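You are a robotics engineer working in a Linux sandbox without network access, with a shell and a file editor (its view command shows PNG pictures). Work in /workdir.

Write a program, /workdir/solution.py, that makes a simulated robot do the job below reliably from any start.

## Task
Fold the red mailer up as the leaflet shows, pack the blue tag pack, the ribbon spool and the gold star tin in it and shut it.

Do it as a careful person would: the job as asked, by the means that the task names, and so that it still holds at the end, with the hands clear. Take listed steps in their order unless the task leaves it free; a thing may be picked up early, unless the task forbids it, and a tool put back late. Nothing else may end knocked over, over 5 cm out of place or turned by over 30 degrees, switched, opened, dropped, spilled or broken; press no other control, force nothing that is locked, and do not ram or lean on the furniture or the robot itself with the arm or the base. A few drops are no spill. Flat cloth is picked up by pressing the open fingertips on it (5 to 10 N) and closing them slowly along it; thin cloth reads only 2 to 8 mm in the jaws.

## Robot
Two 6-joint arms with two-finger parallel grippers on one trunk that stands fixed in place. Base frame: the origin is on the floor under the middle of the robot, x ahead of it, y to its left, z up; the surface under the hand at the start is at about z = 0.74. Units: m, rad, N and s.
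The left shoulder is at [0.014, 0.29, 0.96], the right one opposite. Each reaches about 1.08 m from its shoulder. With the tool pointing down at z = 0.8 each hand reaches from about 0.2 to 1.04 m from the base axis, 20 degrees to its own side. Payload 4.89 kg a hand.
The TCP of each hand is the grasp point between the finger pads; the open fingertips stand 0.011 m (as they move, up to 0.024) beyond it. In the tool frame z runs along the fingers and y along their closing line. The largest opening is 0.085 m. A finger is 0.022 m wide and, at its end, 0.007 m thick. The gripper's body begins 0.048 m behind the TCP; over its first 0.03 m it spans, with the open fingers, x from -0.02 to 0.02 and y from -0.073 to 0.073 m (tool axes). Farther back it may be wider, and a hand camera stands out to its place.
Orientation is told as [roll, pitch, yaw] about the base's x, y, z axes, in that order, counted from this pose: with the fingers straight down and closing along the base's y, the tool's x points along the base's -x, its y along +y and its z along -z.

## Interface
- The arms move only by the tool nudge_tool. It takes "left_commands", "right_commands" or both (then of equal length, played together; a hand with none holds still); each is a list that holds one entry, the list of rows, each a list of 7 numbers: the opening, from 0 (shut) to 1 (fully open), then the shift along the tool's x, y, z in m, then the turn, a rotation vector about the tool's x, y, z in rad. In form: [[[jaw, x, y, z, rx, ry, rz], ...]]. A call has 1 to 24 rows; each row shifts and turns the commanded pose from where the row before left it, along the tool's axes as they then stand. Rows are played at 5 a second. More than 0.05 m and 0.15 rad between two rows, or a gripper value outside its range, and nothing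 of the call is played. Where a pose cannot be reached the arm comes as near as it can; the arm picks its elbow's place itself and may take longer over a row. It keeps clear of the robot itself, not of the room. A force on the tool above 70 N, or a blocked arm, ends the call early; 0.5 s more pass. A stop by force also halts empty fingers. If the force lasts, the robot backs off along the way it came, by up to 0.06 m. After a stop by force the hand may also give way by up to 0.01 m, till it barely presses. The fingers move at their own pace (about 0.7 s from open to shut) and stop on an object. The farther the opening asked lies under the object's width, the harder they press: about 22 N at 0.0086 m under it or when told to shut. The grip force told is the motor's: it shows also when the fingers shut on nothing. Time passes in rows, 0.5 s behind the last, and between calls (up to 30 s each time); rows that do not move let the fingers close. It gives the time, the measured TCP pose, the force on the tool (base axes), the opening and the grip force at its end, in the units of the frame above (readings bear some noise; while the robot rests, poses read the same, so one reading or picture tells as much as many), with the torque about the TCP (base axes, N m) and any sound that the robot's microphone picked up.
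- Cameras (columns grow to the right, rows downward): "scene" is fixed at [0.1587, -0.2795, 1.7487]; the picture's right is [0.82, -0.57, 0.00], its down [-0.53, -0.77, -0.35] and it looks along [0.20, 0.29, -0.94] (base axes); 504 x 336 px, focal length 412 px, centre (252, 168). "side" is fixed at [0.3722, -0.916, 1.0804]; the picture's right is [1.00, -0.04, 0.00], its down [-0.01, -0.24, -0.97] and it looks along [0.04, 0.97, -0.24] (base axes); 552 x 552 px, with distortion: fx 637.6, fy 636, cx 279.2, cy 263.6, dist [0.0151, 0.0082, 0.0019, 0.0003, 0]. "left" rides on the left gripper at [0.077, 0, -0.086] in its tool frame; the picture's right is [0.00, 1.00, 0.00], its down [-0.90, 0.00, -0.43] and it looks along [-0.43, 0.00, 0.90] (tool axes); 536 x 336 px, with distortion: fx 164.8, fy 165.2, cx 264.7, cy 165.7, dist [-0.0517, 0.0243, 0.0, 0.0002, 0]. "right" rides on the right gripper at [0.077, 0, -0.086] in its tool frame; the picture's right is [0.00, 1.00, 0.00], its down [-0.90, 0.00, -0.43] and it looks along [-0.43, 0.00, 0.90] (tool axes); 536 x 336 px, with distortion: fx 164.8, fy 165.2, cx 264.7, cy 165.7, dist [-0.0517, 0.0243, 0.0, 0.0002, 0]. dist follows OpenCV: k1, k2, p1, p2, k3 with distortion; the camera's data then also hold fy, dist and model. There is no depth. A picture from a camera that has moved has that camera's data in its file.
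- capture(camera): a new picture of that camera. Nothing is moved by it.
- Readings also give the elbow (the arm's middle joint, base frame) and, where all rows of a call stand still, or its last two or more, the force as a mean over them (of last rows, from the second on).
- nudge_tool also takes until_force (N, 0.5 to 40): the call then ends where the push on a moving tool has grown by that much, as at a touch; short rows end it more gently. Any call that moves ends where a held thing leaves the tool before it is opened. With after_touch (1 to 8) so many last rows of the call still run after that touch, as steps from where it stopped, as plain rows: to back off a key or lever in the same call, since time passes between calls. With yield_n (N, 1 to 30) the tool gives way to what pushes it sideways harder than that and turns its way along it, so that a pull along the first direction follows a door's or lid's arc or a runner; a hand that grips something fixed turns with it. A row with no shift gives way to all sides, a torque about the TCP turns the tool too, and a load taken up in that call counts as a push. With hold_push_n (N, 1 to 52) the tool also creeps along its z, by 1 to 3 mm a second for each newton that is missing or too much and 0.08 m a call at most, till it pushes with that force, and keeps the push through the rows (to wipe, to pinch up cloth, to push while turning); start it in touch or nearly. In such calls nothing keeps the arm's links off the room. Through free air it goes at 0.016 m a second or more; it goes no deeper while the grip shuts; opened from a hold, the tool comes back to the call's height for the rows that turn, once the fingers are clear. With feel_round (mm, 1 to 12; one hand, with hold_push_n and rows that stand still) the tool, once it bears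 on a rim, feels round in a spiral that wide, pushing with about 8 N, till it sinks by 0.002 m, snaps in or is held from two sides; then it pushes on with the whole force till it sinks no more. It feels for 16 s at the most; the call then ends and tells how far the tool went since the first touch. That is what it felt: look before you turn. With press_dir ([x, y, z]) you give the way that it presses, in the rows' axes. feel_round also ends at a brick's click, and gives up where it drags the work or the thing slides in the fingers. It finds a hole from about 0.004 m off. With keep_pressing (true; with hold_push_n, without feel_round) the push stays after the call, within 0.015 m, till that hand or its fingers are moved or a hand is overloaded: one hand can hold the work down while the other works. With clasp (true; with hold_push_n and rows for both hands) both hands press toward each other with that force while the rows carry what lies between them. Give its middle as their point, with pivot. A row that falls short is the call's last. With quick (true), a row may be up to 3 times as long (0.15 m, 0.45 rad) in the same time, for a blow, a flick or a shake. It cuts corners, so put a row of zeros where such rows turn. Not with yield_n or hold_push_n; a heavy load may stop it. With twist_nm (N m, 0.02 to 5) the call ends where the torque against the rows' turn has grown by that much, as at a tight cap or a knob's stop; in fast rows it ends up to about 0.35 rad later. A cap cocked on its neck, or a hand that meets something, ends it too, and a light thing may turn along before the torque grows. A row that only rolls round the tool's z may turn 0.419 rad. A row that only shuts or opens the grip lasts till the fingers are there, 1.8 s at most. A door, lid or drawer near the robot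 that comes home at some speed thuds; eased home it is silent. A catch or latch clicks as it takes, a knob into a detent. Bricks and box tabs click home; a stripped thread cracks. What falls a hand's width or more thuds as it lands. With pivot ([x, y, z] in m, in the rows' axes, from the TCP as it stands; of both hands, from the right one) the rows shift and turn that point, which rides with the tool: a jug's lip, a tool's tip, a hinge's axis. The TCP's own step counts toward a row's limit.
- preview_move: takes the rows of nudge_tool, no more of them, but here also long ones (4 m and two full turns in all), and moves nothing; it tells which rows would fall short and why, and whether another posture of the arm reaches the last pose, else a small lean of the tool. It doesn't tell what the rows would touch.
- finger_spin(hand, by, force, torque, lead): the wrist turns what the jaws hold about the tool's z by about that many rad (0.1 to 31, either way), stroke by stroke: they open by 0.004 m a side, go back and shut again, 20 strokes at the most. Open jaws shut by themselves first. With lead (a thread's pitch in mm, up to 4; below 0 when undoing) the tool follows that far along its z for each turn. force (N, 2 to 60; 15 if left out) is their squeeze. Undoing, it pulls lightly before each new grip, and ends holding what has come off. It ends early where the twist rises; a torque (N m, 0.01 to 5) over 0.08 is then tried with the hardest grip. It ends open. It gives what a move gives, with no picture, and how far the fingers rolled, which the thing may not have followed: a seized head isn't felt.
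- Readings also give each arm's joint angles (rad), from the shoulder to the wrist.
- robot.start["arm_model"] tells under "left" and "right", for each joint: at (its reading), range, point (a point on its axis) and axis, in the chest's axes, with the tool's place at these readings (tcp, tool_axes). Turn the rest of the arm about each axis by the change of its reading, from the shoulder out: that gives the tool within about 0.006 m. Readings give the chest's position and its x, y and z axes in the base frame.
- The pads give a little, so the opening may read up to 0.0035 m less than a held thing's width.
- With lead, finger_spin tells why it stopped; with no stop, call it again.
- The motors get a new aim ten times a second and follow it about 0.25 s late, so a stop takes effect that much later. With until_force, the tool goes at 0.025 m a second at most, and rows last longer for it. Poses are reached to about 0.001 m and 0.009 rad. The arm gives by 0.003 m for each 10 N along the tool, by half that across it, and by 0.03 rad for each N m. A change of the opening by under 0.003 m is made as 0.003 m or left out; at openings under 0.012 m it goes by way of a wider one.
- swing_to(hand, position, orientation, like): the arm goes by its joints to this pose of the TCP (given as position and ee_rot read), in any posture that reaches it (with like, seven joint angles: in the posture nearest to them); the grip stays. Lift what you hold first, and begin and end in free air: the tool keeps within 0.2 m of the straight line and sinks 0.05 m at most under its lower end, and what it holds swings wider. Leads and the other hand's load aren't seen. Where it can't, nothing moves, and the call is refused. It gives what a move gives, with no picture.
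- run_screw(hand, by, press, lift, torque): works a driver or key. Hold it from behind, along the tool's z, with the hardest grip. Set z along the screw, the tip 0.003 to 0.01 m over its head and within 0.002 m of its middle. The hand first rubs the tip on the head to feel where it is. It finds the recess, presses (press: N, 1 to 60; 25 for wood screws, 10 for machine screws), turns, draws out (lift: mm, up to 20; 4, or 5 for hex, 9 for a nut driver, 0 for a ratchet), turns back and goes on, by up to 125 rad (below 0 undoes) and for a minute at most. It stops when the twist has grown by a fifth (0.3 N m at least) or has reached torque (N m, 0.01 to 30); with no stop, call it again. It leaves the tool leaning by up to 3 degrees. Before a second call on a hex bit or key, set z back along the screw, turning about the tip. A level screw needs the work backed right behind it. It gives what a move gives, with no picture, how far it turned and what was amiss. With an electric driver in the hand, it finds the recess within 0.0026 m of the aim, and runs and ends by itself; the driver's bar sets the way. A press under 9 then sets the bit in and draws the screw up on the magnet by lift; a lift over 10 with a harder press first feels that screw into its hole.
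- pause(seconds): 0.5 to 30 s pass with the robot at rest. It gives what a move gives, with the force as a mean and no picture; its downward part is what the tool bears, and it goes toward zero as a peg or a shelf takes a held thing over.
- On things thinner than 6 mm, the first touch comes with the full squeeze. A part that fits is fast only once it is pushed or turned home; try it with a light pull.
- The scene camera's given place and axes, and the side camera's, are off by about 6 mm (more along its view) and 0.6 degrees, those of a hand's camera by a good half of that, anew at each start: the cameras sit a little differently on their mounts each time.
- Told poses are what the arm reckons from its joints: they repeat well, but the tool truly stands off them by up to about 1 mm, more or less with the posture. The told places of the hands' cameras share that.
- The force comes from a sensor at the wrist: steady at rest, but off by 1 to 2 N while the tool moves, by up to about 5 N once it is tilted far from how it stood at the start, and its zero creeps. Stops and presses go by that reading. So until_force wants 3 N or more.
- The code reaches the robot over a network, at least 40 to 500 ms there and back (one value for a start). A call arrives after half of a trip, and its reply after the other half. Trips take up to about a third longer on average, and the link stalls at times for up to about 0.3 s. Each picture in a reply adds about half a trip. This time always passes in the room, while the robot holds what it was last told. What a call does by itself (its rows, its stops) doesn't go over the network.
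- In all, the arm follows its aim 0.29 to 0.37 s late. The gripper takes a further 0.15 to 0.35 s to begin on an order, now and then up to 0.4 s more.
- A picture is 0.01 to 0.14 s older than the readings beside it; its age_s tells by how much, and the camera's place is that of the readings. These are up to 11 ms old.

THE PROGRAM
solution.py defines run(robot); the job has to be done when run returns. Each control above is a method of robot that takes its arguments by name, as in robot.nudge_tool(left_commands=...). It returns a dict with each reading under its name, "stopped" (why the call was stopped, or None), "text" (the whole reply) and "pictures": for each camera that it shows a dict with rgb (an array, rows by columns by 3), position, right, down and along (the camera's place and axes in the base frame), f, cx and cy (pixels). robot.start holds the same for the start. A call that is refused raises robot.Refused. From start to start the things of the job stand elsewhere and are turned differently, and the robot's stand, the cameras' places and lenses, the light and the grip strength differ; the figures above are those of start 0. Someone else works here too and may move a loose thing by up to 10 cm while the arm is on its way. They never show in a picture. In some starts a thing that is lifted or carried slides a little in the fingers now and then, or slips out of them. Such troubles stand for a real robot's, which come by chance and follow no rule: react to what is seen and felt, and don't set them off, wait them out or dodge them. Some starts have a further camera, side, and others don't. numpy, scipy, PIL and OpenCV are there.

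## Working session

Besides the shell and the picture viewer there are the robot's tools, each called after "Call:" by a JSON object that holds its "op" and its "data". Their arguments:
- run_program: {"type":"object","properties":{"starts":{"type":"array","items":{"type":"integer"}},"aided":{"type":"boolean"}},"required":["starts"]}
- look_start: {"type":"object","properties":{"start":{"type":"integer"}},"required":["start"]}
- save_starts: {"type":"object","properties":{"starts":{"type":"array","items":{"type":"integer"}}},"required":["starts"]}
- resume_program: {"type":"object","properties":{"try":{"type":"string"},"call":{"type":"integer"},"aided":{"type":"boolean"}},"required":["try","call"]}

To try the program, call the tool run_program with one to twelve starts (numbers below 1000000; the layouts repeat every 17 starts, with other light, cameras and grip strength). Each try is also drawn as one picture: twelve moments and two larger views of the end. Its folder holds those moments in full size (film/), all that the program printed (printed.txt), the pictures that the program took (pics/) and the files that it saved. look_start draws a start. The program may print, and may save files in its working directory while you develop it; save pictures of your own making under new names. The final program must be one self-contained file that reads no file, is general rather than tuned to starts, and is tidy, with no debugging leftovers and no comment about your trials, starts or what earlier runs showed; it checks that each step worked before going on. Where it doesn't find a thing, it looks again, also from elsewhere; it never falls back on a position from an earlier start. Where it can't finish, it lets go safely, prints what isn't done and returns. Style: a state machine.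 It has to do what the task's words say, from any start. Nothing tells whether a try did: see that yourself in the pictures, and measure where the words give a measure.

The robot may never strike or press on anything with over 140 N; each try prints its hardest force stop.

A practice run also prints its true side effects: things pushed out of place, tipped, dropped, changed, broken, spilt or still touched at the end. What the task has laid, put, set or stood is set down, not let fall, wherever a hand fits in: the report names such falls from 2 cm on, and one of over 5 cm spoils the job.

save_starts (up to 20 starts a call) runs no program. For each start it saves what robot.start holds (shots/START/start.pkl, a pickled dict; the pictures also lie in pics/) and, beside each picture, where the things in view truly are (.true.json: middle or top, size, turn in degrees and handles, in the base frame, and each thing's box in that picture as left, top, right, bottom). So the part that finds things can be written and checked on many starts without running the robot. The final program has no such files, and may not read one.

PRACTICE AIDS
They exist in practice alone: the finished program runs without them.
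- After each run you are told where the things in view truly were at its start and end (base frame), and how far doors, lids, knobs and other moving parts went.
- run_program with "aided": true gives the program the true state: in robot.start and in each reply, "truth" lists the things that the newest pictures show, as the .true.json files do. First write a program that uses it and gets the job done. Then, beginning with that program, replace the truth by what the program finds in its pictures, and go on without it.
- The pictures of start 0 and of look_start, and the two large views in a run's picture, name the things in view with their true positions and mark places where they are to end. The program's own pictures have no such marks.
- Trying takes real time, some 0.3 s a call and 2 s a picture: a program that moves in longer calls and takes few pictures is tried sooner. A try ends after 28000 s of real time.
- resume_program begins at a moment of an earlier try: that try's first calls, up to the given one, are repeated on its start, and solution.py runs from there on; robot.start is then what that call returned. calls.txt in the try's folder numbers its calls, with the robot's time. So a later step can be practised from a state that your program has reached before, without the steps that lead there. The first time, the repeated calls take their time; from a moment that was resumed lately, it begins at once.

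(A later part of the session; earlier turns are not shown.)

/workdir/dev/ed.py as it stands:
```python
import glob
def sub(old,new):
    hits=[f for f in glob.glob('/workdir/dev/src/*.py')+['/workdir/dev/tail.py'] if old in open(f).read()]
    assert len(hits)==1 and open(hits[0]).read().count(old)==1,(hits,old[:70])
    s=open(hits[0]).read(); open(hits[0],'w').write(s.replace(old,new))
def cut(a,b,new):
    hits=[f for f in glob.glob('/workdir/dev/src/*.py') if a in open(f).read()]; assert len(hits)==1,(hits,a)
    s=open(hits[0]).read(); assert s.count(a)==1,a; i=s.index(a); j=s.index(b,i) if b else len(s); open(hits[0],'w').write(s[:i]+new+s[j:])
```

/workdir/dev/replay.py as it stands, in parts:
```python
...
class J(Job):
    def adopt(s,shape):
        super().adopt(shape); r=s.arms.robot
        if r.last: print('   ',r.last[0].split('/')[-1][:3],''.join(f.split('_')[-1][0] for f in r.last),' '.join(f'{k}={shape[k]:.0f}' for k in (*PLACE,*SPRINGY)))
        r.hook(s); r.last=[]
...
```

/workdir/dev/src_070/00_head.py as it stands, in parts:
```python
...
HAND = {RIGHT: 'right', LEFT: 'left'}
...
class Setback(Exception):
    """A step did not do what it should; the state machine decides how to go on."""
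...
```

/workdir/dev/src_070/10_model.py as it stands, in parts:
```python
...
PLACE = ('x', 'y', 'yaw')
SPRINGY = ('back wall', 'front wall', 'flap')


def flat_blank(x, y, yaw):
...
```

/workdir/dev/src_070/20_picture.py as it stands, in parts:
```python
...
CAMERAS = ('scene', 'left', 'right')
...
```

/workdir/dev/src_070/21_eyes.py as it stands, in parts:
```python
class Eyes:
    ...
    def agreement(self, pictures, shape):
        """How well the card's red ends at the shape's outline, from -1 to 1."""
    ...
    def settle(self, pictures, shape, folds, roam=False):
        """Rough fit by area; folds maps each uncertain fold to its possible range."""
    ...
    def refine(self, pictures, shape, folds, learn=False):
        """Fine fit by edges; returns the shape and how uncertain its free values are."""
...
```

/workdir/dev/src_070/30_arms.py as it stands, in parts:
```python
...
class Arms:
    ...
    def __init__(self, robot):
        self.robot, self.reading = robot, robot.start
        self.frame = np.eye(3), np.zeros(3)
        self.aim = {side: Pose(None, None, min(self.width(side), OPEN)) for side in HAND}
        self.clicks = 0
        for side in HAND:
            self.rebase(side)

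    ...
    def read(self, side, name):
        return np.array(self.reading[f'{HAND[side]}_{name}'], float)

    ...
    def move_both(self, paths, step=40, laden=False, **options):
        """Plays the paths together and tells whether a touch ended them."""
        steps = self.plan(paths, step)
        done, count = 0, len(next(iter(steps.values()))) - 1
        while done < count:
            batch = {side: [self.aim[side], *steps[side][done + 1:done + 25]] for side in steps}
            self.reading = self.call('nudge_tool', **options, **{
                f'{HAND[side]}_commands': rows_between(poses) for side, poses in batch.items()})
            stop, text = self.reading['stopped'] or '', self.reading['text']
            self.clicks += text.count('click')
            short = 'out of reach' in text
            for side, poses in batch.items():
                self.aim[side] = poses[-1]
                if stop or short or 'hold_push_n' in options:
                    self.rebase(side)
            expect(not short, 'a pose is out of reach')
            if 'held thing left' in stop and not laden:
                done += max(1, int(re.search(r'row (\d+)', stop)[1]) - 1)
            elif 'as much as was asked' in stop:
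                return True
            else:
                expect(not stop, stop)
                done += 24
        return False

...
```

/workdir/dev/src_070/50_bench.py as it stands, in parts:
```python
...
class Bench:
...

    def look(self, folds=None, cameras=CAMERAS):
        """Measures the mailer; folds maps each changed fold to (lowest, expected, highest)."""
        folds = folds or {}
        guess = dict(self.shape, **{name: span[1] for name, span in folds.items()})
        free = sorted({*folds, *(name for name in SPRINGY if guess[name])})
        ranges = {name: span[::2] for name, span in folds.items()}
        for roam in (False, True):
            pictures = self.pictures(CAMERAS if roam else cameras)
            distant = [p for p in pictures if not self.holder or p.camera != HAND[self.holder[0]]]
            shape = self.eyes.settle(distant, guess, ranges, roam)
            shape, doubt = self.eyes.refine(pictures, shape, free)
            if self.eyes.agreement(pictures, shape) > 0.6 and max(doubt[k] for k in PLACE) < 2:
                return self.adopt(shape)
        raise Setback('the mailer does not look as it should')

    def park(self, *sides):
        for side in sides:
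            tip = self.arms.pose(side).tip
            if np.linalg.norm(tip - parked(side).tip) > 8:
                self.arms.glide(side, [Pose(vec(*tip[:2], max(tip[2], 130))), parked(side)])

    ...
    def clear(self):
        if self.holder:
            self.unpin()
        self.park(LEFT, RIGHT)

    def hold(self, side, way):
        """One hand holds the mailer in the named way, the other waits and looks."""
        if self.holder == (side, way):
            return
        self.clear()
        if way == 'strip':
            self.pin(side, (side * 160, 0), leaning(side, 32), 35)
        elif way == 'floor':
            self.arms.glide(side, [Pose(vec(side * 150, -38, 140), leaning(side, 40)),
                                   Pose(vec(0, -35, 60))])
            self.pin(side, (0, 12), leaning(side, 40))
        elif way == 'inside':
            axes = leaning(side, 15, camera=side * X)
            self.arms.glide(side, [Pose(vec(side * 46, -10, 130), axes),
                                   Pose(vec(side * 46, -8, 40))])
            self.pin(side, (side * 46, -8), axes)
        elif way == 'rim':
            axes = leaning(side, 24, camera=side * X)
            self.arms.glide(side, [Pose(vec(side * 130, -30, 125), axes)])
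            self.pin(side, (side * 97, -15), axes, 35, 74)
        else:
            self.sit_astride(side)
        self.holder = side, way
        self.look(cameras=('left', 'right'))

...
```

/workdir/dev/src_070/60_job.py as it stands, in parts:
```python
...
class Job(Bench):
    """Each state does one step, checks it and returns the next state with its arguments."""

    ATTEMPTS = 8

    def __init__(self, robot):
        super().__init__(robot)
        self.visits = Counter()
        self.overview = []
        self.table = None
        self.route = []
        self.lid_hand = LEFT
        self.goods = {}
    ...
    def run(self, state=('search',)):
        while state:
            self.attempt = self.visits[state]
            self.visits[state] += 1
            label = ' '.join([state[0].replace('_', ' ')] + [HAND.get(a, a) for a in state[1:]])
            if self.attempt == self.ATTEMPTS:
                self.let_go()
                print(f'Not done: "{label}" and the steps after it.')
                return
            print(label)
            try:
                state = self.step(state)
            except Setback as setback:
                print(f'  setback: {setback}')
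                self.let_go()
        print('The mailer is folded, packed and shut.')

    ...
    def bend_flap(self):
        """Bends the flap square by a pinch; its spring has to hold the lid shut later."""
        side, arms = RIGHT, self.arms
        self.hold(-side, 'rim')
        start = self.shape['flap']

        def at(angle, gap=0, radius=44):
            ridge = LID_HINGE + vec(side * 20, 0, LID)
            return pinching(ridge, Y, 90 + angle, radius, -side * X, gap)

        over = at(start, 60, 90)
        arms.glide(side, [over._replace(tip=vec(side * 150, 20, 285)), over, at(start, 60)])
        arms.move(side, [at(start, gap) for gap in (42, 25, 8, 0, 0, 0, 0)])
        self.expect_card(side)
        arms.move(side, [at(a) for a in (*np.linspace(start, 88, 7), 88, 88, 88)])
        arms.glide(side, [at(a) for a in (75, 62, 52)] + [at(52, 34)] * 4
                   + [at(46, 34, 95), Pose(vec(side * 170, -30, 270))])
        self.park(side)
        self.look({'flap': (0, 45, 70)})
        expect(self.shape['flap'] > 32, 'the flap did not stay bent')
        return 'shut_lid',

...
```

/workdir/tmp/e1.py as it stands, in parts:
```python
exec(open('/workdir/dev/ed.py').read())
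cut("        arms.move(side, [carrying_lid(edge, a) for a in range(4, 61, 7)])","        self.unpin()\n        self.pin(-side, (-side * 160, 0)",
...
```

```bash
cd /workdir; nproc; mkdir -p tmp/rep0 && (ls runs | grep "^07[01]_" | xargs -P 3 -I{} sh -c 'OMP_NUM_THREADS=1 python3 dev/replay.py {} > tmp/rep0/{}.txt 2>&1'); python3 - <<'EOF'
exec(open('/workdir/dev/ed.py').read())
cut("    def look(self, folds=None", "    def park(self", '''    def look(self, folds=None, cameras=CAMERAS):
        """Measures the mailer; folds maps each changed fold to (lowest, expected, highest)."""
        folds = folds or {}
        guess = dict(self.shape, **{name: span[1] for name, span in folds.items()})
        free = sorted({*folds, *(name for name in SPRINGY if guess[name])})
        ranges = {name: span[::2] for name, span in folds.items()}
        for roam in (False, True):
            pictures = self.pictures(CAMERAS if roam else cameras)
            distant = [p for p in pictures if not self.holder or p.camera != HAND[self.holder[0]]]
            rough = self.eyes.settle(distant, guess, ranges, roam)
            shape, doubt = self.eyes.refine(pictures, rough, free)
            credible = [k for k in free if k in folds or abs(shape[k] - guess[k]) < SPRING]
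            if credible != free:
                shape, doubt = self.eyes.refine(pictures, rough, credible)
            shape.update({name: np.clip(shape[name], *span) for name, span in ranges.items()})
            if self.eyes.agreement(pictures, shape) > 0.6 and max(doubt[k] for k in PLACE) < 2:
                return self.adopt(shape)
        raise Setback('the mailer does not look as it should')

''')
sub("SPRINGY = ('back wall', 'front wall', 'flap')\n", "SPRINGY = ('back wall', 'front wall', 'flap')\nSPRING = 20  # the most that such a fold turns by itself between two looks\n")
sub("""        self.hold(-side, 'rim')
        start = self.shape['flap']
""","""        self.clear()
        self.look({'flap': (0, 25, 70)})
        self.hold(-side, 'rim')
        start = self.shape['flap']
""")
sub("        self.clicks = 0\n        for side in HAND:", "        self.clicks = self.blocks = 0\n        for side in HAND:")
sub("            self.clicks += text.count('click')\n", "            self.clicks += text.count('click')\n            self.blocks += 'blocked' in stop\n")
sub("    ATTEMPTS = 8\n", "    ATTEMPTS, BLOCKS = 8, 3\n")
sub("            if self.attempt == self.ATTEMPTS:\n", "            if self.attempt == self.ATTEMPTS or self.arms.blocks > self.BLOCKS:\n")
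EOF
for f in tmp/rep0/*; do echo $(basename $f .txt | cut -c10-) $(grep -c "out of step\|EXPECT" $f) $(grep -o "flap=[-0-9]*" $f | cut -d= -f2 | tr '\n' ' '); done
```

```text
2
310 0 0 0 19 20 19 20 19 19 18 19 19 20 20 20 18 19 20 18 16 16 16 15 14 15 15 46 89
311 1 0 0 19 22 19 20 18 18 18 19 19 20 20 19 18 17 19 18 18 14 14 15 14 14 14 13 45 89
312 0 0 0 19 22 19 18 19 18 19 20 21 20 21 20 19 18 19 19 17 17 17 16 15 16 15 46 89
313 0 0 0 18 20 17 19 17 19 17 19 18 20 19 20 17 19 19 18 15 15 15 15 13 15 13 46 89
314 0 0 0 19 20 19 20 18 19 18 19 19 22 21 22 18 20 20 19 16 16 15 15 14 15 14 44 90
315 0 0 0 20 21 19 20 19 20 19 20 20 21 20 21 19 20 19 19 17 17 16 16 15 16 15 44 89
316 0 0 0 19 20 18 18 18 19 18 19 19 19 19 20 17 19 18 18 16 16 15 15 14 14 13 46 89
322 0 0 0 33 34 34 32 32 32 32 32 31 31 32 32 33 33 33 32 31 31 31 30 26 27 26 27 25 27 25 47 89
323 0 0 0 19 20 18 19 18 18 18 18 18 20 20 20 17 18 17 17 15 15 14 14 13 15 13 44 89
324 0 0 0 1 20 19 20 19 19 19 19 20 21 20 21 19 19 19 19 17 17 17 16 15 16 16 46 89
325 0 0 0 18 20 17 17 17 17 17 18 18 19 19 20 16 18 17 16 16 16 15 14 13 14 13 46 89
326 0 0 0 19 20 18 19 18 18 17 19 18 19 19 19 18 18 18 18 16 16 15 15 14 15 14 47 89
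334 0 0 0 19 19 18 19 18 19 18 19 19 19 19 22 17 19 19 18 15 15 14 14 13 14 13 45 89
335 0 0 0 18 20 17 19 17 19 17 18 18 19 19 22 18 20 19 18 16 16 15 14 14 15 14 45 89
336 0 0 0 17 20 18 19 17 18 16 18 19 19 19 22 17 19 19 18 16 16 16 15 13 15 13 44 89
337 0 0 0 19 20 18 18 18 18 17 19 19 20 19 18 17 19 19 18 17 16 15 15 14 15 14 46 89
338 0 0 0 19 21 19 20 19 20 19 19 19 23 22 21 19 20 20 19 18 18 16 16 15 16 14 46 90
339 8 0 0 32 32 33 108 109 113 128 127 131 131 123 135 132 136 136 144 135 144 135 142 141 141 140 141 137 119 119 120 119 119 120 119 119 119
```

```bash
cd /workdir && ls && ls dev dev/src && md5sum solution.py dev/solution_071.py && wc -l dev/src/* && cat dev/build.sh
```

```text
__pycache__
dev
pics
runs
shots
solution.py
start0
tmp
dev:
build.sh
ds.py
e1.py
e10.py
e11.py
e12.py
e13.py
e14.py
e15.py
e16.py
e17.py
e18.py
e19.py
e2.py
e20.py
e21.py
e3.py
e4.py
e5.py
e6.py
e7.py
e8.py
e9.py
ed.py
ev_fit.py
ev_goods.py
kin.py
last.sh
lib0.py
lib1.py
m.py
mock.py
mock2.py
mock3.py
mock4.py
ortho.py
prim.py
pt.py
replay.py
smoke.py
solution_071.py
src
src_046
src_048
src_056
src_060
src_066
src_069
src_070
src_ctx6
sum.py
tables.pkl
tail.py
ti.py
ti2.py

dev/src:
00_head.py
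10_model.py
20_picture.py
21_eyes.py
30_arms.py
40_paths.py
50_bench.py
60_job.py
dba021cf1d3b9f30fd2fdf95c5c8a6cb  solution.py
dba021cf1d3b9f30fd2fdf95c5c8a6cb  dev/solution_071.py
   73 dev/src/00_head.py
  120 dev/src/10_model.py
   85 dev/src/20_picture.py
  270 dev/src/21_eyes.py
  166 dev/src/30_arms.py
  127 dev/src/40_paths.py
  204 dev/src/50_bench.py
  608 dev/src/60_job.py
 1653 total
#!/bin/bash
# build.sh final | build.sh dev [RESUME] [STOP] [ATTEMPTS]
cd /workdir; cat dev/src/*.py > solution.py
if [ "$1" = dev ]; then echo "RESUME, STOP, ONCE, FAULTS = ${2:-None}, '${3}', ${4:-0}, dict([${5}])" >> solution.py; cat dev/tail.py >> solution.py; fi
```

```bash
cd /workdir && diff -ru dev/src_070 dev/src | head -200; cat dev/replay.py
```

```text
diff -ru dev/src_070/10_model.py dev/src/10_model.py
--- dev/src_070/10_model.py	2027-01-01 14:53:58.647941503 +0000
+++ dev/src/10_model.py	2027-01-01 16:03:27.323709237 +0000
@@ -66,6 +66,7 @@
 PANELS = cut_blank()
 PLACE = ('x', 'y', 'yaw')
 SPRINGY = ('back wall', 'front wall', 'flap')
+SPRING = 20  # the most that such a fold turns by itself between two looks
 
 
 def flat_blank(x, y, yaw):
diff -ru dev/src_070/30_arms.py dev/src/30_arms.py
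--- dev/src_070/30_arms.py	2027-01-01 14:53:58.649337502 +0000
+++ dev/src/30_arms.py	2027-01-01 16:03:27.324498976 +0000
@@ -38,7 +38,7 @@
         self.robot, self.reading = robot, robot.start
         self.frame = np.eye(3), np.zeros(3)
         self.aim = {side: Pose(None, None, min(self.width(side), OPEN)) for side in HAND}
-        self.clicks = 0
+        self.clicks = self.blocks = 0
         for side in HAND:
             self.rebase(side)
 
@@ -116,6 +116,7 @@
                 f'{HAND[side]}_commands': rows_between(poses) for side, poses in batch.items()})
             stop, text = self.reading['stopped'] or '', self.reading['text']
             self.clicks += text.count('click')
+            self.blocks += 'blocked' in stop
             short = 'out of reach' in text
             for side, poses in batch.items():
                 self.aim[side] = poses[-1]
diff -ru dev/src_070/50_bench.py dev/src/50_bench.py
--- dev/src_070/50_bench.py	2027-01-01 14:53:58.649787792 +0000
+++ dev/src/50_bench.py	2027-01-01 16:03:27.319560500 +0000
@@ -25,8 +25,12 @@
         for roam in (False, True):
             pictures = self.pictures(CAMERAS if roam else cameras)
             distant = [p for p in pictures if not self.holder or p.camera != HAND[self.holder[0]]]
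-            shape = self.eyes.settle(distant, guess, ranges, roam)
-            shape, doubt = self.eyes.refine(pictures, shape, free)
+            rough = self.eyes.settle(distant, guess, ranges, roam)
+            shape, doubt = self.eyes.refine(pictures, rough, free)
+            credible = [k for k in free if k in folds or abs(shape[k] - guess[k]) < SPRING]
+            if credible != free:
+                shape, doubt = self.eyes.refine(pictures, rough, credible)
+            shape.update({name: np.clip(shape[name], *span) for name, span in ranges.items()})
             if self.eyes.agreement(pictures, shape) > 0.6 and max(doubt[k] for k in PLACE) < 2:
                 return self.adopt(shape)
         raise Setback('the mailer does not look as it should')
diff -ru dev/src_070/60_job.py dev/src/60_job.py
--- dev/src_070/60_job.py	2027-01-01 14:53:58.649999692 +0000
+++ dev/src/60_job.py	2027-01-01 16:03:27.324925066 +0000
@@ -3,7 +3,7 @@
 class Job(Bench):
     """Each state does one step, checks it and returns the next state with its arguments."""
 
-    ATTEMPTS = 8
+    ATTEMPTS, BLOCKS = 8, 3
 
     def __init__(self, robot):
         super().__init__(robot)
@@ -21,7 +21,7 @@
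             self.attempt = self.visits[state]
             self.visits[state] += 1
             label = ' '.join([state[0].replace('_', ' ')] + [HAND.get(a, a) for a in state[1:]])
-            if self.attempt == self.ATTEMPTS:
+            if self.attempt == self.ATTEMPTS or self.arms.blocks > self.BLOCKS:
                 self.let_go()
                 print(f'Not done: "{label}" and the steps after it.')
                 return
@@ -535,6 +535,8 @@
     def bend_flap(self):
         """Bends the flap square by a pinch; its spring has to hold the lid shut later."""
         side, arms = RIGHT, self.arms
+        self.clear()
+        self.look({'flap': (0, 25, 70)})
         self.hold(-side, 'rim')
         start = self.shape['flap']
 
# replays a try's pictures through the current perception; motion is a stub
import sys,glob,json,io,contextlib
exec(''.join(open(f).read() for f in sorted(glob.glob('/workdir/dev/src/*.py'))))
np.set_printoptions(precision=1,suppress=True,linewidth=200)
def data(f):
    c=json.load(open(f[:-4]+'.json')); c['rgb']=cv2.imread(f)[...,::-1]; return c
class End(Exception): pass
_expect=expect
def expect(c,t):
    if not c and not re.search('finger|hand|bears|jams|slipped',t): print('      EXPECT',t); raise End
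class R:
    Refused=End
    def __init__(s,run):
        import pickle
        n=int(run.split('start')[1]); s.start=pickle.load(open(f'/workdir/shots/{n%17}/start.pkl','rb'))
        s.start['pictures']={c:data(f'{run}/pics/000_{c}.png') for c in CAMERAS}
        s.pics=[p for p in sorted(glob.glob(run+'/pics/*.png')) if '/000_' not in p]; s.last=[]
    def capture(s,camera):
        if not s.pics or camera not in s.pics[0]: print('      out of step',camera,s.pics[:1]); raise End
        f=s.pics.pop(0); s.last.append(f); return {'pictures':{camera:data(f)}}
class A(Arms):
    def move_both(s,paths,step=40,laden=False,**o):
        for side,p in s.plan(paths,step).items(): s.aim[side]=p[-1]
        s.clicks+=1; return o.get('until_force')==3
    def rebase(s,side):
        if s.aim[side].tip is None: super().rebase(side)
    def wait(s,t): pass
    def reaches(s,side,p): return s.robot.reach(side,p)
class J(Job):
    def adopt(s,shape):
        super().adopt(shape); r=s.arms.robot
        if r.last: print('   ',r.last[0].split('/')[-1][:3],''.join(f.split('_')[-1][0] for f in r.last),' '.join(f'{k}={shape[k]:.0f}' for k in (*PLACE,*SPRINGY)))
        r.hook(s); r.last=[]
def replay(run,hook=lambda j:None):
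    r=R(run); r.hook=hook; j=J(r); j.arms=A(r)
    right='slide' in open(run+'/printed.txt').read()
    r.reach=lambda side,p: not(right and side==LEFT and not j.packing)
    try: j.run()
    except End: pass
    return j
if __name__=='__main__': replay('/workdir/runs/'+sys.argv[1])
```

```bash
cd /workdir && cat dev/src/00_head.py dev/src/10_model.py dev/src/20_picture.py dev/src/21_eyes.py
```

```text
"""Fold a roll-end mailer, pack three goods in it and shut it, with two arms.

Lengths are in mm, angles in degrees, heights above the table.  Moves are laid out in the
mailer's frame: origin under the middle of its floor, X to its right, Y toward its lid, Z up.
A side is +1 (right) or -1 (left) and names both a hand and a half of the mailer.
"""
import re
from collections import Counter, namedtuple
from functools import partial

import cv2
import numpy as np
from scipy import ndimage
from scipy.spatial.transform import Rotation

TABLE = np.array([0.0, 0.0, 740.0])
TABLE_DEPTH, TABLE_WIDTH, FREE_FRONT = 800, 1200, 280
REACH, WRIST, WRIST_LINK, WRIST_OFFSET = 920, 266, 100, 127
X, Y, Z = np.eye(3)
RIGHT, LEFT = 1, -1
HAND = {RIGHT: 'right', LEFT: 'left'}
FRONT, BACK = -1, 1
WALL = {FRONT: 'front wall', BACK: 'back wall'}


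class Setback(Exception):
    """A step did not do what it should; the state machine decides how to go on."""


def expect(condition, trouble):
    if not condition:
        raise Setback(trouble)


# ------------------------------------------------------------------------------ geometry

def vec(*values):
    return np.array(values, float)


def sin(angle):
    return np.sin(np.radians(angle))


def cos(angle):
    return np.cos(np.radians(angle))


def wrap(angle, period=360):
    return (angle + period / 2) % period - period / 2


def turn(axis, angle):
    """The rotation about a unit axis."""
    x, y, z = axis
    cross = np.array([[0, -z, y], [z, 0, -x], [-y, x, 0]])
    return np.eye(3) + sin(angle) * cross + (1 - cos(angle)) * cross @ cross


def unit(vector):
    return vector / np.linalg.norm(vector, axis=-1, keepdims=True)


def outline(corners, spacing):
    """Points along a closed polygon, and the polygon's direction at each."""
    points, directions = [], []
    for a, b in zip(corners, np.roll(corners, -1, axis=0)):
        count = int(np.ceil(np.linalg.norm(b - a) / spacing))
        points += [a + (b - a) * k / count for k in range(count)]
        directions += [unit(b - a)] * count
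    return np.array(points), np.array(directions)


# ---------------------------------------------------------------------------- the mailer

HALF_CARD = 1.5
DEPTH, LID, FLAP = 73.0, 119.6, 66.0
WALL_Y, EAR_X, SIDE_X, INNER_X, WING_X = 61.5, 89.9, 93.5, 173.7, 82.0
FRONT_HEIGHT, INNER_HEIGHT = 72.4, 69.6
LID_HINGE = vec(0, WALL_Y, DEPTH + HALF_CARD)


class Panel:
    """A flat piece of the blank; it folds up from its parent about a hinge."""

    def __init__(self, parent, hinge, outward, corners):
        corners = np.array([(x, y, HALF_CARD) for x, y in corners])
        if np.cross(corners, np.roll(corners, -1, axis=0))[:, 2].sum() < 0:
            corners = corners[::-1]
        self.parent = parent
        self.hinge = vec(*hinge, HALF_CARD)
        self.axis = np.cross(outward, Z)
        self.border = outline(corners, 25)[0]
        points, directions = outline(corners, 5)
        self.points, self.directions = points + 2 * directions, directions


def part(side, name):
    return f'{HAND[side]} {name}'


def ear_name(side, end):
    return part(side, 'front ear' if end == FRONT else 'back ear')


def cut_blank():
    def both(half):
        return half + [(-x, y) for x, y in reversed(half)]

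    def strip(x0, x1, y):
        return [(x0, -y), (x1, -y), (x1, y), (x0, y)]

    panels = {
        'floor': Panel(None, (0, 0), Y, both([(93.5, -61.5), (93.5, 61.5)])),
        'front wall': Panel('floor', (0, -WALL_Y), -Y, both(
            [(89.9, -61.5), (89.9, -133.9), (11, -133.9), (8, -126), (3, -123)])),
        'back wall': Panel('floor', (0, WALL_Y), Y, both([(89.9, 61.5), (89.9, 134.5)])),
        'lid': Panel('back wall', (0, 134.5), Y, both([(82, 134.5), (82, 254.1)])),
        'flap': Panel('lid', (0, 254.1), Y, both(
            [(77, 254.1), (77, 303), (74, 312), (68, 318), (60, 320.1)])),
    }
    ear = [(89.9, 64.5), (141, 64.5), (146.5, 71), (146.5, 116), (122, 130.5), (89.9, 130.5)]
    wing = [(82, 136.5), (90, 138.5), (106, 145.5), (120, 156), (133, 169), (146, 189),
            (146, 224.5), (82, 247.5)]
    inner = [(INNER_X, -58), (243.3, -55.5), (243.3, 55.5), (INNER_X, 58)]
    for side in HAND:
        def add(name, parent, x, corners):
            panels[name] = Panel(parent, (side * x, 0), side * X,
                                 [(side * u, v) for u, v in corners])
        for end in WALL:
            add(ear_name(side, end), WALL[end], EAR_X, [(x, end * y) for x, y in ear])
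        add(part(side, 'wing'), 'lid', WING_X, wing)
        add(part(side, 'outer'), 'floor', SIDE_X, strip(SIDE_X, 166.4, 62.5))
        add(part(side, 'rim'), part(side, 'outer'), 166.4, strip(166.4, INNER_X, 59))
        add(part(side, 'inner'), part(side, 'rim'), INNER_X, inner)
    return panels


PANELS = cut_blank()
PLACE = ('x', 'y', 'yaw')
SPRINGY = ('back wall', 'front wall', 'flap')
SPRING = 20  # the most that such a fold turns by itself between two looks


def flat_blank(x, y, yaw):
    """A shape: the mailer's place and the angle of every fold."""
    return dict(dict.fromkeys(PANELS, 0.0), x=x, y=y, yaw=yaw)


def frame_of(shape):
    return turn(Z, shape['yaw']), vec(shape['x'], shape['y'], 0)


def unfold(shape):
    """For each panel, the rotation and shift that take it from the blank to its place."""
    poses = {None: frame_of(shape)}
    for name, panel in PANELS.items():
        axes, origin = poses[panel.parent]
        folded = axes @ turn(panel.axis, shape[name])
        poses[name] = folded, origin + (axes - folded) @ panel.hinge
    del poses[None]
    return poses


# ----------------------------------------------------------------------------- the goods

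THICKNESS, BOARD = 16.0, 8.0


class Good:
    """A flat thing to pack.  The jaws shut by bite under its width; it is set down at spot
    with a leaning hand."""

    def __init__(self, name, colour, width, length, bite, spot, lean):
        self.name, self.colour, self.width, self.length = name, colour, width, length
        self.bite, self.spot, self.lean = bite, vec(*spot, 2 * HALF_CARD), lean
        self.grip = (3 + 11 * sin(lean)) * Z
        self.round = width == length
        if self.round:
            corners = [(cos(a), sin(a), 0) for a in range(0, 360, 8)]
        else:
            corners = [(1, -1, 0), (1, 1, 0), (-1, 1, 0), (-1, -1, 0)]
        points, directions = outline(np.array(corners) * vec(width, length, 0) / 2, 4)
        self.points, self.normals = points + 1.8 * directions, np.cross(directions, Z)


PACK = Good('blue tag pack', 'blue', 45, 75, 1.2, (-16, 4), 5)
SPOOL = Good('ribbon spool', 'white', 54, 54, 5, (18, 29), 18)
TIN = Good('gold star tin', 'gold', 50, 50, 5, (18, -25), 0)
GOODS = {good.name: good for good in (PACK, SPOOL, TIN)}
ROOM_X = 69.5


# -------------------------------------------------------------------------------- seeing

CAMERAS = ('scene', 'left', 'right')
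OWN_FINGERS = (0.11, 0.15, 0.36, 1.6), (0.03, 0.27, 0.3, 1.05)


class Picture:
    """One picture with its camera's data; colours are relative to the grey table."""

    def __init__(self, camera, data):
        self.camera = camera
        self.eye = 1000 * vec(*data['position']) - TABLE
        self.axes = np.array([data['right'], data['down'], data['along']], float)
        self.focal = vec(data['f'], data.get('fy', data['f']))
        self.centre = vec(data['cx'], data['cy'])
        self.dist = data.get('dist', [0] * 5)
        rgb = cv2.GaussianBlur(np.asarray(data['rgb'], np.float32), (0, 0), 0.7)
        top = rgb.max(axis=2)
        down, right = np.indices(top.shape) - self.centre[::-1, None, None]
        fingers = down / self.focal[1] > np.interp(np.abs(right) / self.focal[0], *OWN_FINGERS)
        fingers &= camera in HAND.values()
        plain = (top > 50) & (top < 250) & (rgb.min(axis=2) > 0.62 * top) & ~fingers
        self.tone = rgb / (np.median(rgb[plain], axis=0) if plain.any() else 128)
        r, g, b = np.moveaxis(self.tone, 2, 0)
        self.red = (r > 1.75 * np.maximum(g, b)) & (r - g > 0.13)
        self.dark = ((self.tone.max(axis=2) < 0.4) | fingers) & ~self.red
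        self.card = np.where(self.red, 1, np.where(self.dark, 0, -1)).astype(np.float32)
        self.light = (g + b) / 2
        grey = np.clip((0.11 - (r - b) / (r + b + 0.2)) / 0.04, -1, ~self.dark)
        self.table = np.where(self.red, 1, grey)
        self.colour = {'blue': (b - r) / (b + r + 0.1), 'gold': (g - b) / (g + b + 0.1),
                       'white': 0.6 * np.log(self.tone.min(axis=2) + 0.1)}

    def project(self, points, mount):
        """Pixels of points; mount holds the camera's shift and twist on its holder."""
        seen = (points - self.eye) @ self.axes.T - mount[:3]
        seen = seen - np.cross(np.radians(mount[3:6]), seen)
        x, y = np.moveaxis(seen[..., :2] / np.maximum(seen[..., 2:], 15), -1, 0)
        k1, k2, p1, p2, k3 = self.dist
        r2 = np.minimum(x * x + y * y, 6)
        scale = 1 + r2 * (k1 + r2 * (k2 + r2 * k3))
        bent = np.stack([x * scale + 2 * p1 * x * y + p2 * (r2 + 2 * x * x),
                         y * scale + 2 * p2 * x * y + p1 * (r2 + 2 * y * y)], axis=-1)
        return np.clip(bent * self.focal + self.centre, -3000, 3000)

    def paint(self, polygons):
        mask = np.zeros(self.red.shape, np.uint8)
        for pixels in polygons:
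            cv2.fillPoly(mask, [np.round(pixels * 8).astype(np.int32)], 1, shift=3)
        return mask


def sample(image, pixels, outside=0.0):
    return ndimage.map_coordinates(image.astype(np.float32, copy=False),
                                   [pixels[..., 1], pixels[..., 0]], order=1, cval=outside)


def level_grid(low, high, cell, height=0.0):
    """Points of a level plane; rows run along x, columns along y."""
    xs, ys = (np.arange(a, b, cell) for a, b in zip(low, high))
    return np.stack(np.broadcast_arrays(xs[:, None], ys[None], height), axis=-1)


def total(evidence, mask):
    return cv2.mean(evidence, mask)[0] * cv2.countNonZero(mask)


def climb(score, guess, steps, rounds=4):
    """Pattern search: the values named in steps that give the highest score."""
    best, top = dict(guess), score(guess)
    for scale in 0.5 ** np.arange(rounds):
        for _ in range(12):
            before = top
            for name, step in steps.items():
                for sign in (1, -1):
                    trial = dict(best, **{name: best[name] + sign * scale * step})
                    value = score(trial)
                    if value > top:
                        best, top = trial, value
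                        break
            if top == before:
                break
    return best, top


class Eyes:
    """Fits the mailer's outline to pictures and learns how the cameras sit on their mounts."""

    LOOSE = vec(5, 5, 10, 0.5, 0.5, 0.5, 0.3)
    TIGHT = vec(0.4, 0.4, 0.4, 0.06, 0.06, 0.06, 0.1)

    def __init__(self):
        self.mounts = {camera: np.zeros(7) for camera in CAMERAS}

    def project(self, picture, points):
        return picture.project(points, self.mounts[picture.camera])

    def silhouette(self, picture, poses):
        borders = [PANELS[name].border @ axes.T + origin for name, (axes, origin) in poses.items()]
        pixels = self.project(picture, np.concatenate(borders))
        return picture.paint(np.split(pixels, np.cumsum([len(b) for b in borders])[:-1]))

    def overlap(self, pictures, shape):
        poses = unfold(shape)
        return sum(total(p.card, self.silhouette(p, poses)) for p in pictures)

    def agreement(self, pictures, shape):
        """How well the card's red ends at the shape's outline, from -1 to 1."""
        poses, votes = unfold(shape), []
        for picture in pictures:
            mask = self.silhouette(picture, poses).astype(np.float32)
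            votes += [((cv2.blur(mask, (7, 7)) - cv2.blur(mask, (23, 23))) * picture.card).ravel()]
        votes = np.concatenate(votes)
        return votes.sum() / max(np.abs(votes).sum(), 100)

    def plan_view(self, picture, image, low, high, cell, height=0.0):
        """An image resampled onto a level plane."""
        return sample(image, self.project(picture, level_grid(low, high, cell, height)))

    def find_blank(self, pictures):
        """Searches the whole table for the flat blank."""
        low, high, cell, reach = vec(-200, -1000), vec(1500, 1000), 8.0, 44
        view = sum(self.plan_view(p, p.card, low, high, cell, 3.0) for p in pictures)
        best, top = None, -np.inf
        for yaw in range(-180, 180, 4):
            stencil = np.zeros((2 * reach + 1,) * 2, np.float32)
            for panel in PANELS.values():
                cells = (panel.border @ turn(Z, yaw).T)[:, 1::-1] / cell + reach
                cv2.fillPoly(stencil, [np.round(cells).astype(np.int32)], 1)
            _, value, _, (column, row) = cv2.minMaxLoc(cv2.filter2D(view, -1, stencil))
            if value > top:
                best, top = flat_blank(low[0] + row * cell, low[1] + column * cell, yaw), value
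        return self.settle(pictures, best, {})

    def settle(self, pictures, shape, folds, roam=False):
        """Rough fit by area; folds maps each uncertain fold to its possible range."""
        def score(trial):
            return self.overlap(pictures, trial)

        if roam:
            shifts = range(-120, 121, 30)
            shape = max((dict(shape, x=shape['x'] + dx, y=shape['y'] + dy, yaw=shape['yaw'] + da)
                         for dx in shifts for dy in shifts for da in (-30, 0, 30)), key=score)
        for _ in range(2):
            for name, (low, high) in folds.items():
                expected = shape[name]
                angles = [expected, *range(low, high + 1, 6)]
                shape = max((dict(shape, **{name: angle}) for angle in angles),
                            key=lambda trial: score(trial) - 0.5 * abs(trial[name] - expected))
            shape = climb(score, shape, {'x': 12, 'y': 12, 'yaw': 4})[0]
        return shape

    def edges(self, picture, shape, reach):
        """Pairs points of the shape's silhouette with the card's edges in a picture."""
        poses = unfold(shape)
        names, local, inward = [], [], []
        for index, (name, (axes, origin)) in enumerate(poses.items()):
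            panel = PANELS[name]
            sight = (picture.eye - origin) @ axes - panel.points
            out = np.cross(panel.directions, Z)
            face = np.where(sight[:, 2] * (sight * out).sum(axis=1) < 0, 1, -1)
            point = panel.points + np.outer(face, HALF_CARD * Z)
            names.append(np.full(len(point), index))
            local.append(np.stack([point, point + panel.directions], axis=1))
            inward.append(panel.points - out)
        names, local, inward = map(np.concatenate, (names, local, inward))
        at, ahead, inside = (self.project(picture, place_points(poses, names, points))
                             for points in (local[:, 0], local[:, 1], inward))
        normal = unit((ahead - at)[:, ::-1] * (1, -1) + 1e-9)
        normal *= np.sign(((at - inside) * normal).sum(axis=1, keepdims=True))
        covered = self.silhouette(picture, poses)
        keep = np.max([sample(covered, at + d * normal, 1) for d in (2, 3.5)], axis=0) < 0.3
        names, local, at, normal = names[keep], local[keep, 0], at[keep], normal[keep]

        offsets = np.arange(-reach, reach + 0.1, 0.5)

        def along(image, shift):
            return sample(image, at[:, None] + (offsets + shift)[:, None] * normal[:, None])

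        slope = along(picture.light, 0.6) - along(picture.light, -0.6)
        valid = ((np.maximum(along(picture.card, -2), along(picture.card, -4)) > 0.5)
                 & (along(picture.card, 2) < -0.5))
        peak = np.argmax(slope * valid, axis=1).clip(1, len(offsets) - 2)
        rows = np.arange(len(peak))
        a, b, c = (slope[rows, peak + k] for k in (-1, 0, 1))
        found = valid[rows, peak] & (b > 0.06) & (b >= a) & (b > c)
        offset = offsets[peak] + 0.25 * (c - a) / np.maximum(2 * b - a - c, 1e-6)
        target = (at * normal).sum(axis=1) + offset
        return names[found], local[found], normal[found], target[found]

    def refine(self, pictures, shape, folds, learn=False):
        """Fine fit by edges; returns the shape and how uncertain its free values are."""
        free = [*PLACE, *folds]
        cameras = sorted({p.camera for p in pictures})
        play = self.LOOSE if learn else self.TIGHT
        prior = np.concatenate([[shape[name] for name in free]]
                               + [self.mounts[c] * (not learn) for c in cameras])
        spread = np.concatenate([[30, 30, 10], [15] * len(folds)] + [play] * len(cameras))
        state = np.concatenate([prior[:len(free)]] + [self.mounts[c] for c in cameras])
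        kept = dict(self.mounts)

        def unpack(values):
            self.mounts.update(zip(cameras, values[len(free):].reshape(-1, 7)))
            return dict(shape, **dict(zip(free, values)))

        def misses(values, pairs):
            poses = unfold(unpack(values))
            return np.concatenate([
                (self.project(p, place_points(poses, names, local)) * normal).sum(axis=1)
                + self.mounts[p.camera][6] - target
                for p, (names, local, normal, target) in zip(pictures, pairs)])

        for reach, slack in ((9, 4), (6, 2), (4, 1), (3, 0.6), (3, 0.5)):
            pairs = [self.edges(p, unpack(state), reach) for p in pictures]
            base = misses(state, pairs)
            slopes = np.stack([(misses(state + step, pairs) - base) / 0.01
                               for step in 0.01 * np.eye(len(state))], axis=1)
            change = np.zeros(len(state))
            for _ in range(5):
                weight = 1 / (1 + ((base + slopes @ change) / slack) ** 2) / 0.7 ** 2
                stiffness = slopes.T @ (weight[:, None] * slopes) + np.diag(spread ** -2.0)
                change = -np.linalg.solve(
                    stiffness, slopes.T @ (weight * base) + (state - prior) / spread ** 2)
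            state = state + change
        shape = unpack(state)
        if not learn:
            self.mounts = kept
        return shape, dict(zip(free, np.sqrt(np.diag(np.linalg.inv(stiffness)))))

    def find_good(self, pictures, good, allowed, low=(100, -800), high=(1100, 800)):
        """The allowed spot that stands out most in the good's colour, and by how much."""
        cell = 2.5
        dx, dy = cell * np.mgrid[-24:25, -24:25]
        radius, bearing = np.hypot(dx, dy), np.degrees(np.arctan2(dy, dx)) % 360
        rim = good.width / 2 if good.round else np.hypot(good.width, good.length) / 2

        def ring(image, inner, outer, sectors):
            band = (radius >= inner) & (radius < outer)
            masks = [band & (bearing * sectors // 360 == k) for k in range(sectors)]
            return np.array([cv2.filter2D(image, -1, mask / mask.sum()) for mask in masks])

        best, top = None, -np.inf
        for picture in pictures:
            view = self.plan_view(picture, picture.colour[good.colour], low, high, cell, 22.0)
            if good is SPOOL:
                face = np.minimum(ring(view, 7, 12, 8), ring(view, 12, 24, 8) + 0.05).min(axis=0)
                step = ring(view, rim - 7, rim - 2, 8) - ring(view, rim + 2, rim + 7, 8)
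                score = np.minimum(face - ring(view, 0, 3, 1)[0],
                                   2 * np.sort(step, axis=0)[1] + 0.03)
            else:
                no_glare = cv2.morphologyEx(view, cv2.MORPH_CLOSE,
                                            cv2.getStructuringElement(cv2.MORPH_ELLIPSE, (13, 13)))
                body = ring(no_glare, 0, (good.width + good.length) / 4, 4)
                around = ring(no_glare, rim + 6, rim + 14, 8)
                score = (body.min(axis=0) + body.mean(axis=0)) / 2 - around.max(axis=0)
            seen = self.plan_view(picture, np.ones(picture.red.shape), low, high, cell, 22.0)
            score *= ndimage.minimum_filter(seen, int(2 * rim / cell))
            score *= allowed(level_grid(low, high, cell)) / (2 if picture.camera == 'scene' else 1)
            _, value, _, (column, row) = cv2.minMaxLoc(score)
            if value > top:
                best, top = vec(low[0] + row * cell, low[1] + column * cell, BOARD), value
        return best, top

    def find_inside(self, picture, good, shape):
        """The middle of a patch in the good's colour on the mailer's floor, or None."""
        axes, origin = frame_of(shape)
        grid = level_grid((-80, -45), (81, 58), 2.0, THICKNESS + 3) @ axes.T + origin
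        blue, gold = picture.colour['blue'] > 0.15, picture.colour['gold'] > 0.2
        colours = {'blue': blue, 'gold': gold, 'white': (picture.light > 0.35) & ~blue & ~gold}
        patch = sample(colours[good.colour] & ~picture.red, self.project(picture, grid)) > 0.5
        patch = ndimage.binary_opening(patch, np.ones((4, 4)))
        return grid[patch].mean(axis=0) if patch.sum() > 150 else None

    def fit_good(self, picture, good, near, level):
        """Fits the edges of a good that lies at a known level; gives its foot and heading."""
        def score(trial):
            axes = turn(Z, trial['yaw'])
            foot = good.points @ axes.T + vec(trial['x'], trial['y'], level)
            normals = good.normals @ axes.T
            facing = (normals * (picture.eye - foot)).sum(axis=1, keepdims=True) > 0
            points = np.concatenate([foot + THICKNESS * Z, foot + THICKNESS * Z * ~facing])
            at = self.project(picture, points)
            across = unit(self.project(picture, points + np.tile(normals, (2, 1))) - at)
            step = [sample(picture.tone[..., k], at + across, np.nan)
                    - sample(picture.tone[..., k], at - across, np.nan) for k in range(3)]
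            return np.mean(np.nan_to_num(np.linalg.norm(step, axis=0)) ** 0.5)

        steps = {'x': 3, 'y': 3} if good.round else {'x': 3, 'y': 3, 'yaw': 4}
        guesses = sorted((dict(x=near[0] + dx, y=near[1] + dy, yaw=yaw)
                          for dx in range(-12, 13, 4) for dy in range(-12, 13, 4)
                          for yaw in ([0] if good.round else range(0, 180, 10))), key=score)
        best, _ = max((climb(score, guess, steps) for guess in guesses[-3:]), key=lambda f: f[1])
        return vec(best['x'], best['y'], level), best['yaw']

    def find_table(self, pictures):
        """The table's axes and its front right corner."""
        low, high, cell = vec(-500, -1000), vec(1500, 1000), 10.0
        view = sum(self.plan_view(p, p.table, low, high, cell) for p in pictures)
        dx, dy = cell * np.mgrid[-125:126, -125:126]
        best, top = None, -np.inf
        for yaw in range(-60, 61, 2):
            back, left = dx * cos(yaw) + dy * sin(yaw), dy * cos(yaw) - dx * sin(yaw)
            inward = np.minimum(back, left) / 25
            stencil = inward * np.exp(-inward ** 2) * (back < TABLE_DEPTH) * (left < TABLE_WIDTH)
            _, value, _, (column, row) = cv2.minMaxLoc(
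                cv2.filter2D(view, -1, stencil, borderType=cv2.BORDER_CONSTANT))
            if value > top:
                best, top = (turn(Z, yaw)[:2, :2], low + cell * vec(row, column)), value
        return best

    def find_route(self, pictures, shape, table, goods, shoulder):
        """Where to slide the blank: first away from the goods, then to a work place that is
        on the table, clear of things and clear of the furniture at the table's sides."""
        low, high, cell = vec(-200, -1000), vec(1500, 1000), 10.0
        axes, corner = table
        grid = level_grid(low, high, cell)[..., :2]
        back, left = np.moveaxis((grid - corner) @ axes, -1, 0)
        leaflet, things = np.zeros((2, *back.shape), bool)
        for p in pictures:
            blank = cv2.dilate(self.silhouette(p, unfold(shape)), np.ones((15, 15), np.uint8))
            leaflet |= self.plan_view(p, p.red & (blank == 0), low, high, cell) > 0.9
        for foot in goods:
            things[tuple(np.round((foot[:2] - low) / cell).astype(int))] = True

        here = vec(*(shape[name] for name in PLACE))
        away = sum(unit(here[:2] - foot[:2]) for foot in goods) + vec(0, 1e-6)
        aside = here + vec(*25 * unit(away), 0)
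        places = np.array([(x, y, yaw) for x in range(460, 781, 10) for y in range(-100, 341, 10)
                           for yaw in range(-120, -59, 5)], float)
        cost = (((places - (620, 140, -90)) / (70, 150, 12)) ** 2).sum(axis=1)
        cost += (((places - here)[:, :2] / 250) ** 2).sum(axis=1)
        rests = [(0, -160), (60, -160), (150, -100), (265, -30), (265, 30)]
        sweep = [(0, 150), (150, 150), (260, 90), (390, 0)]
        flat = [(90, -134), (147, -125), (246, -58), (246, 0), (246, 58)]
        needs = [(back < 0, rests, 20, 1), ((left < 0) | (left > TABLE_WIDTH), [(555, 0)], 35, 1),
                 (np.linalg.norm(grid - shoulder, axis=-1) > REACH, [(15, 215)], 35, 1),
                 (ndimage.binary_opening(leaflet), sweep, 70, 1), (things, flat, 105, 1),
                 *((things, flat, 78, share) for share in (0.2, 0.4, 0.6, 0.8))]
        for obstacles, points, margin, share in needs:
            if obstacles.any():
                room = cell * ndimage.distance_transform_edt(~obstacles)
                px, py, yaw = (aside + share * (places - aside)).T
                for x, y in points + [(-x, y) for x, y in points]:
                    at = vec(px + cos(yaw) * x - sin(yaw) * y, py + sin(yaw) * x + cos(yaw) * y).T
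                    free = sample(room, ((at - low) / cell)[:, ::-1])
                    cost += (np.maximum(margin - free, 0) / 8) ** 2
        return [aside, places[np.argmin(cost)]]


def place_points(poses, indices, points):
    """Blank points of the panels with these indices, moved to where the panels are."""
    axes, origins = (np.array(column)[indices] for column in zip(*poses.values()))
    return np.einsum('nij,nj->ni', axes, points) + origins
```

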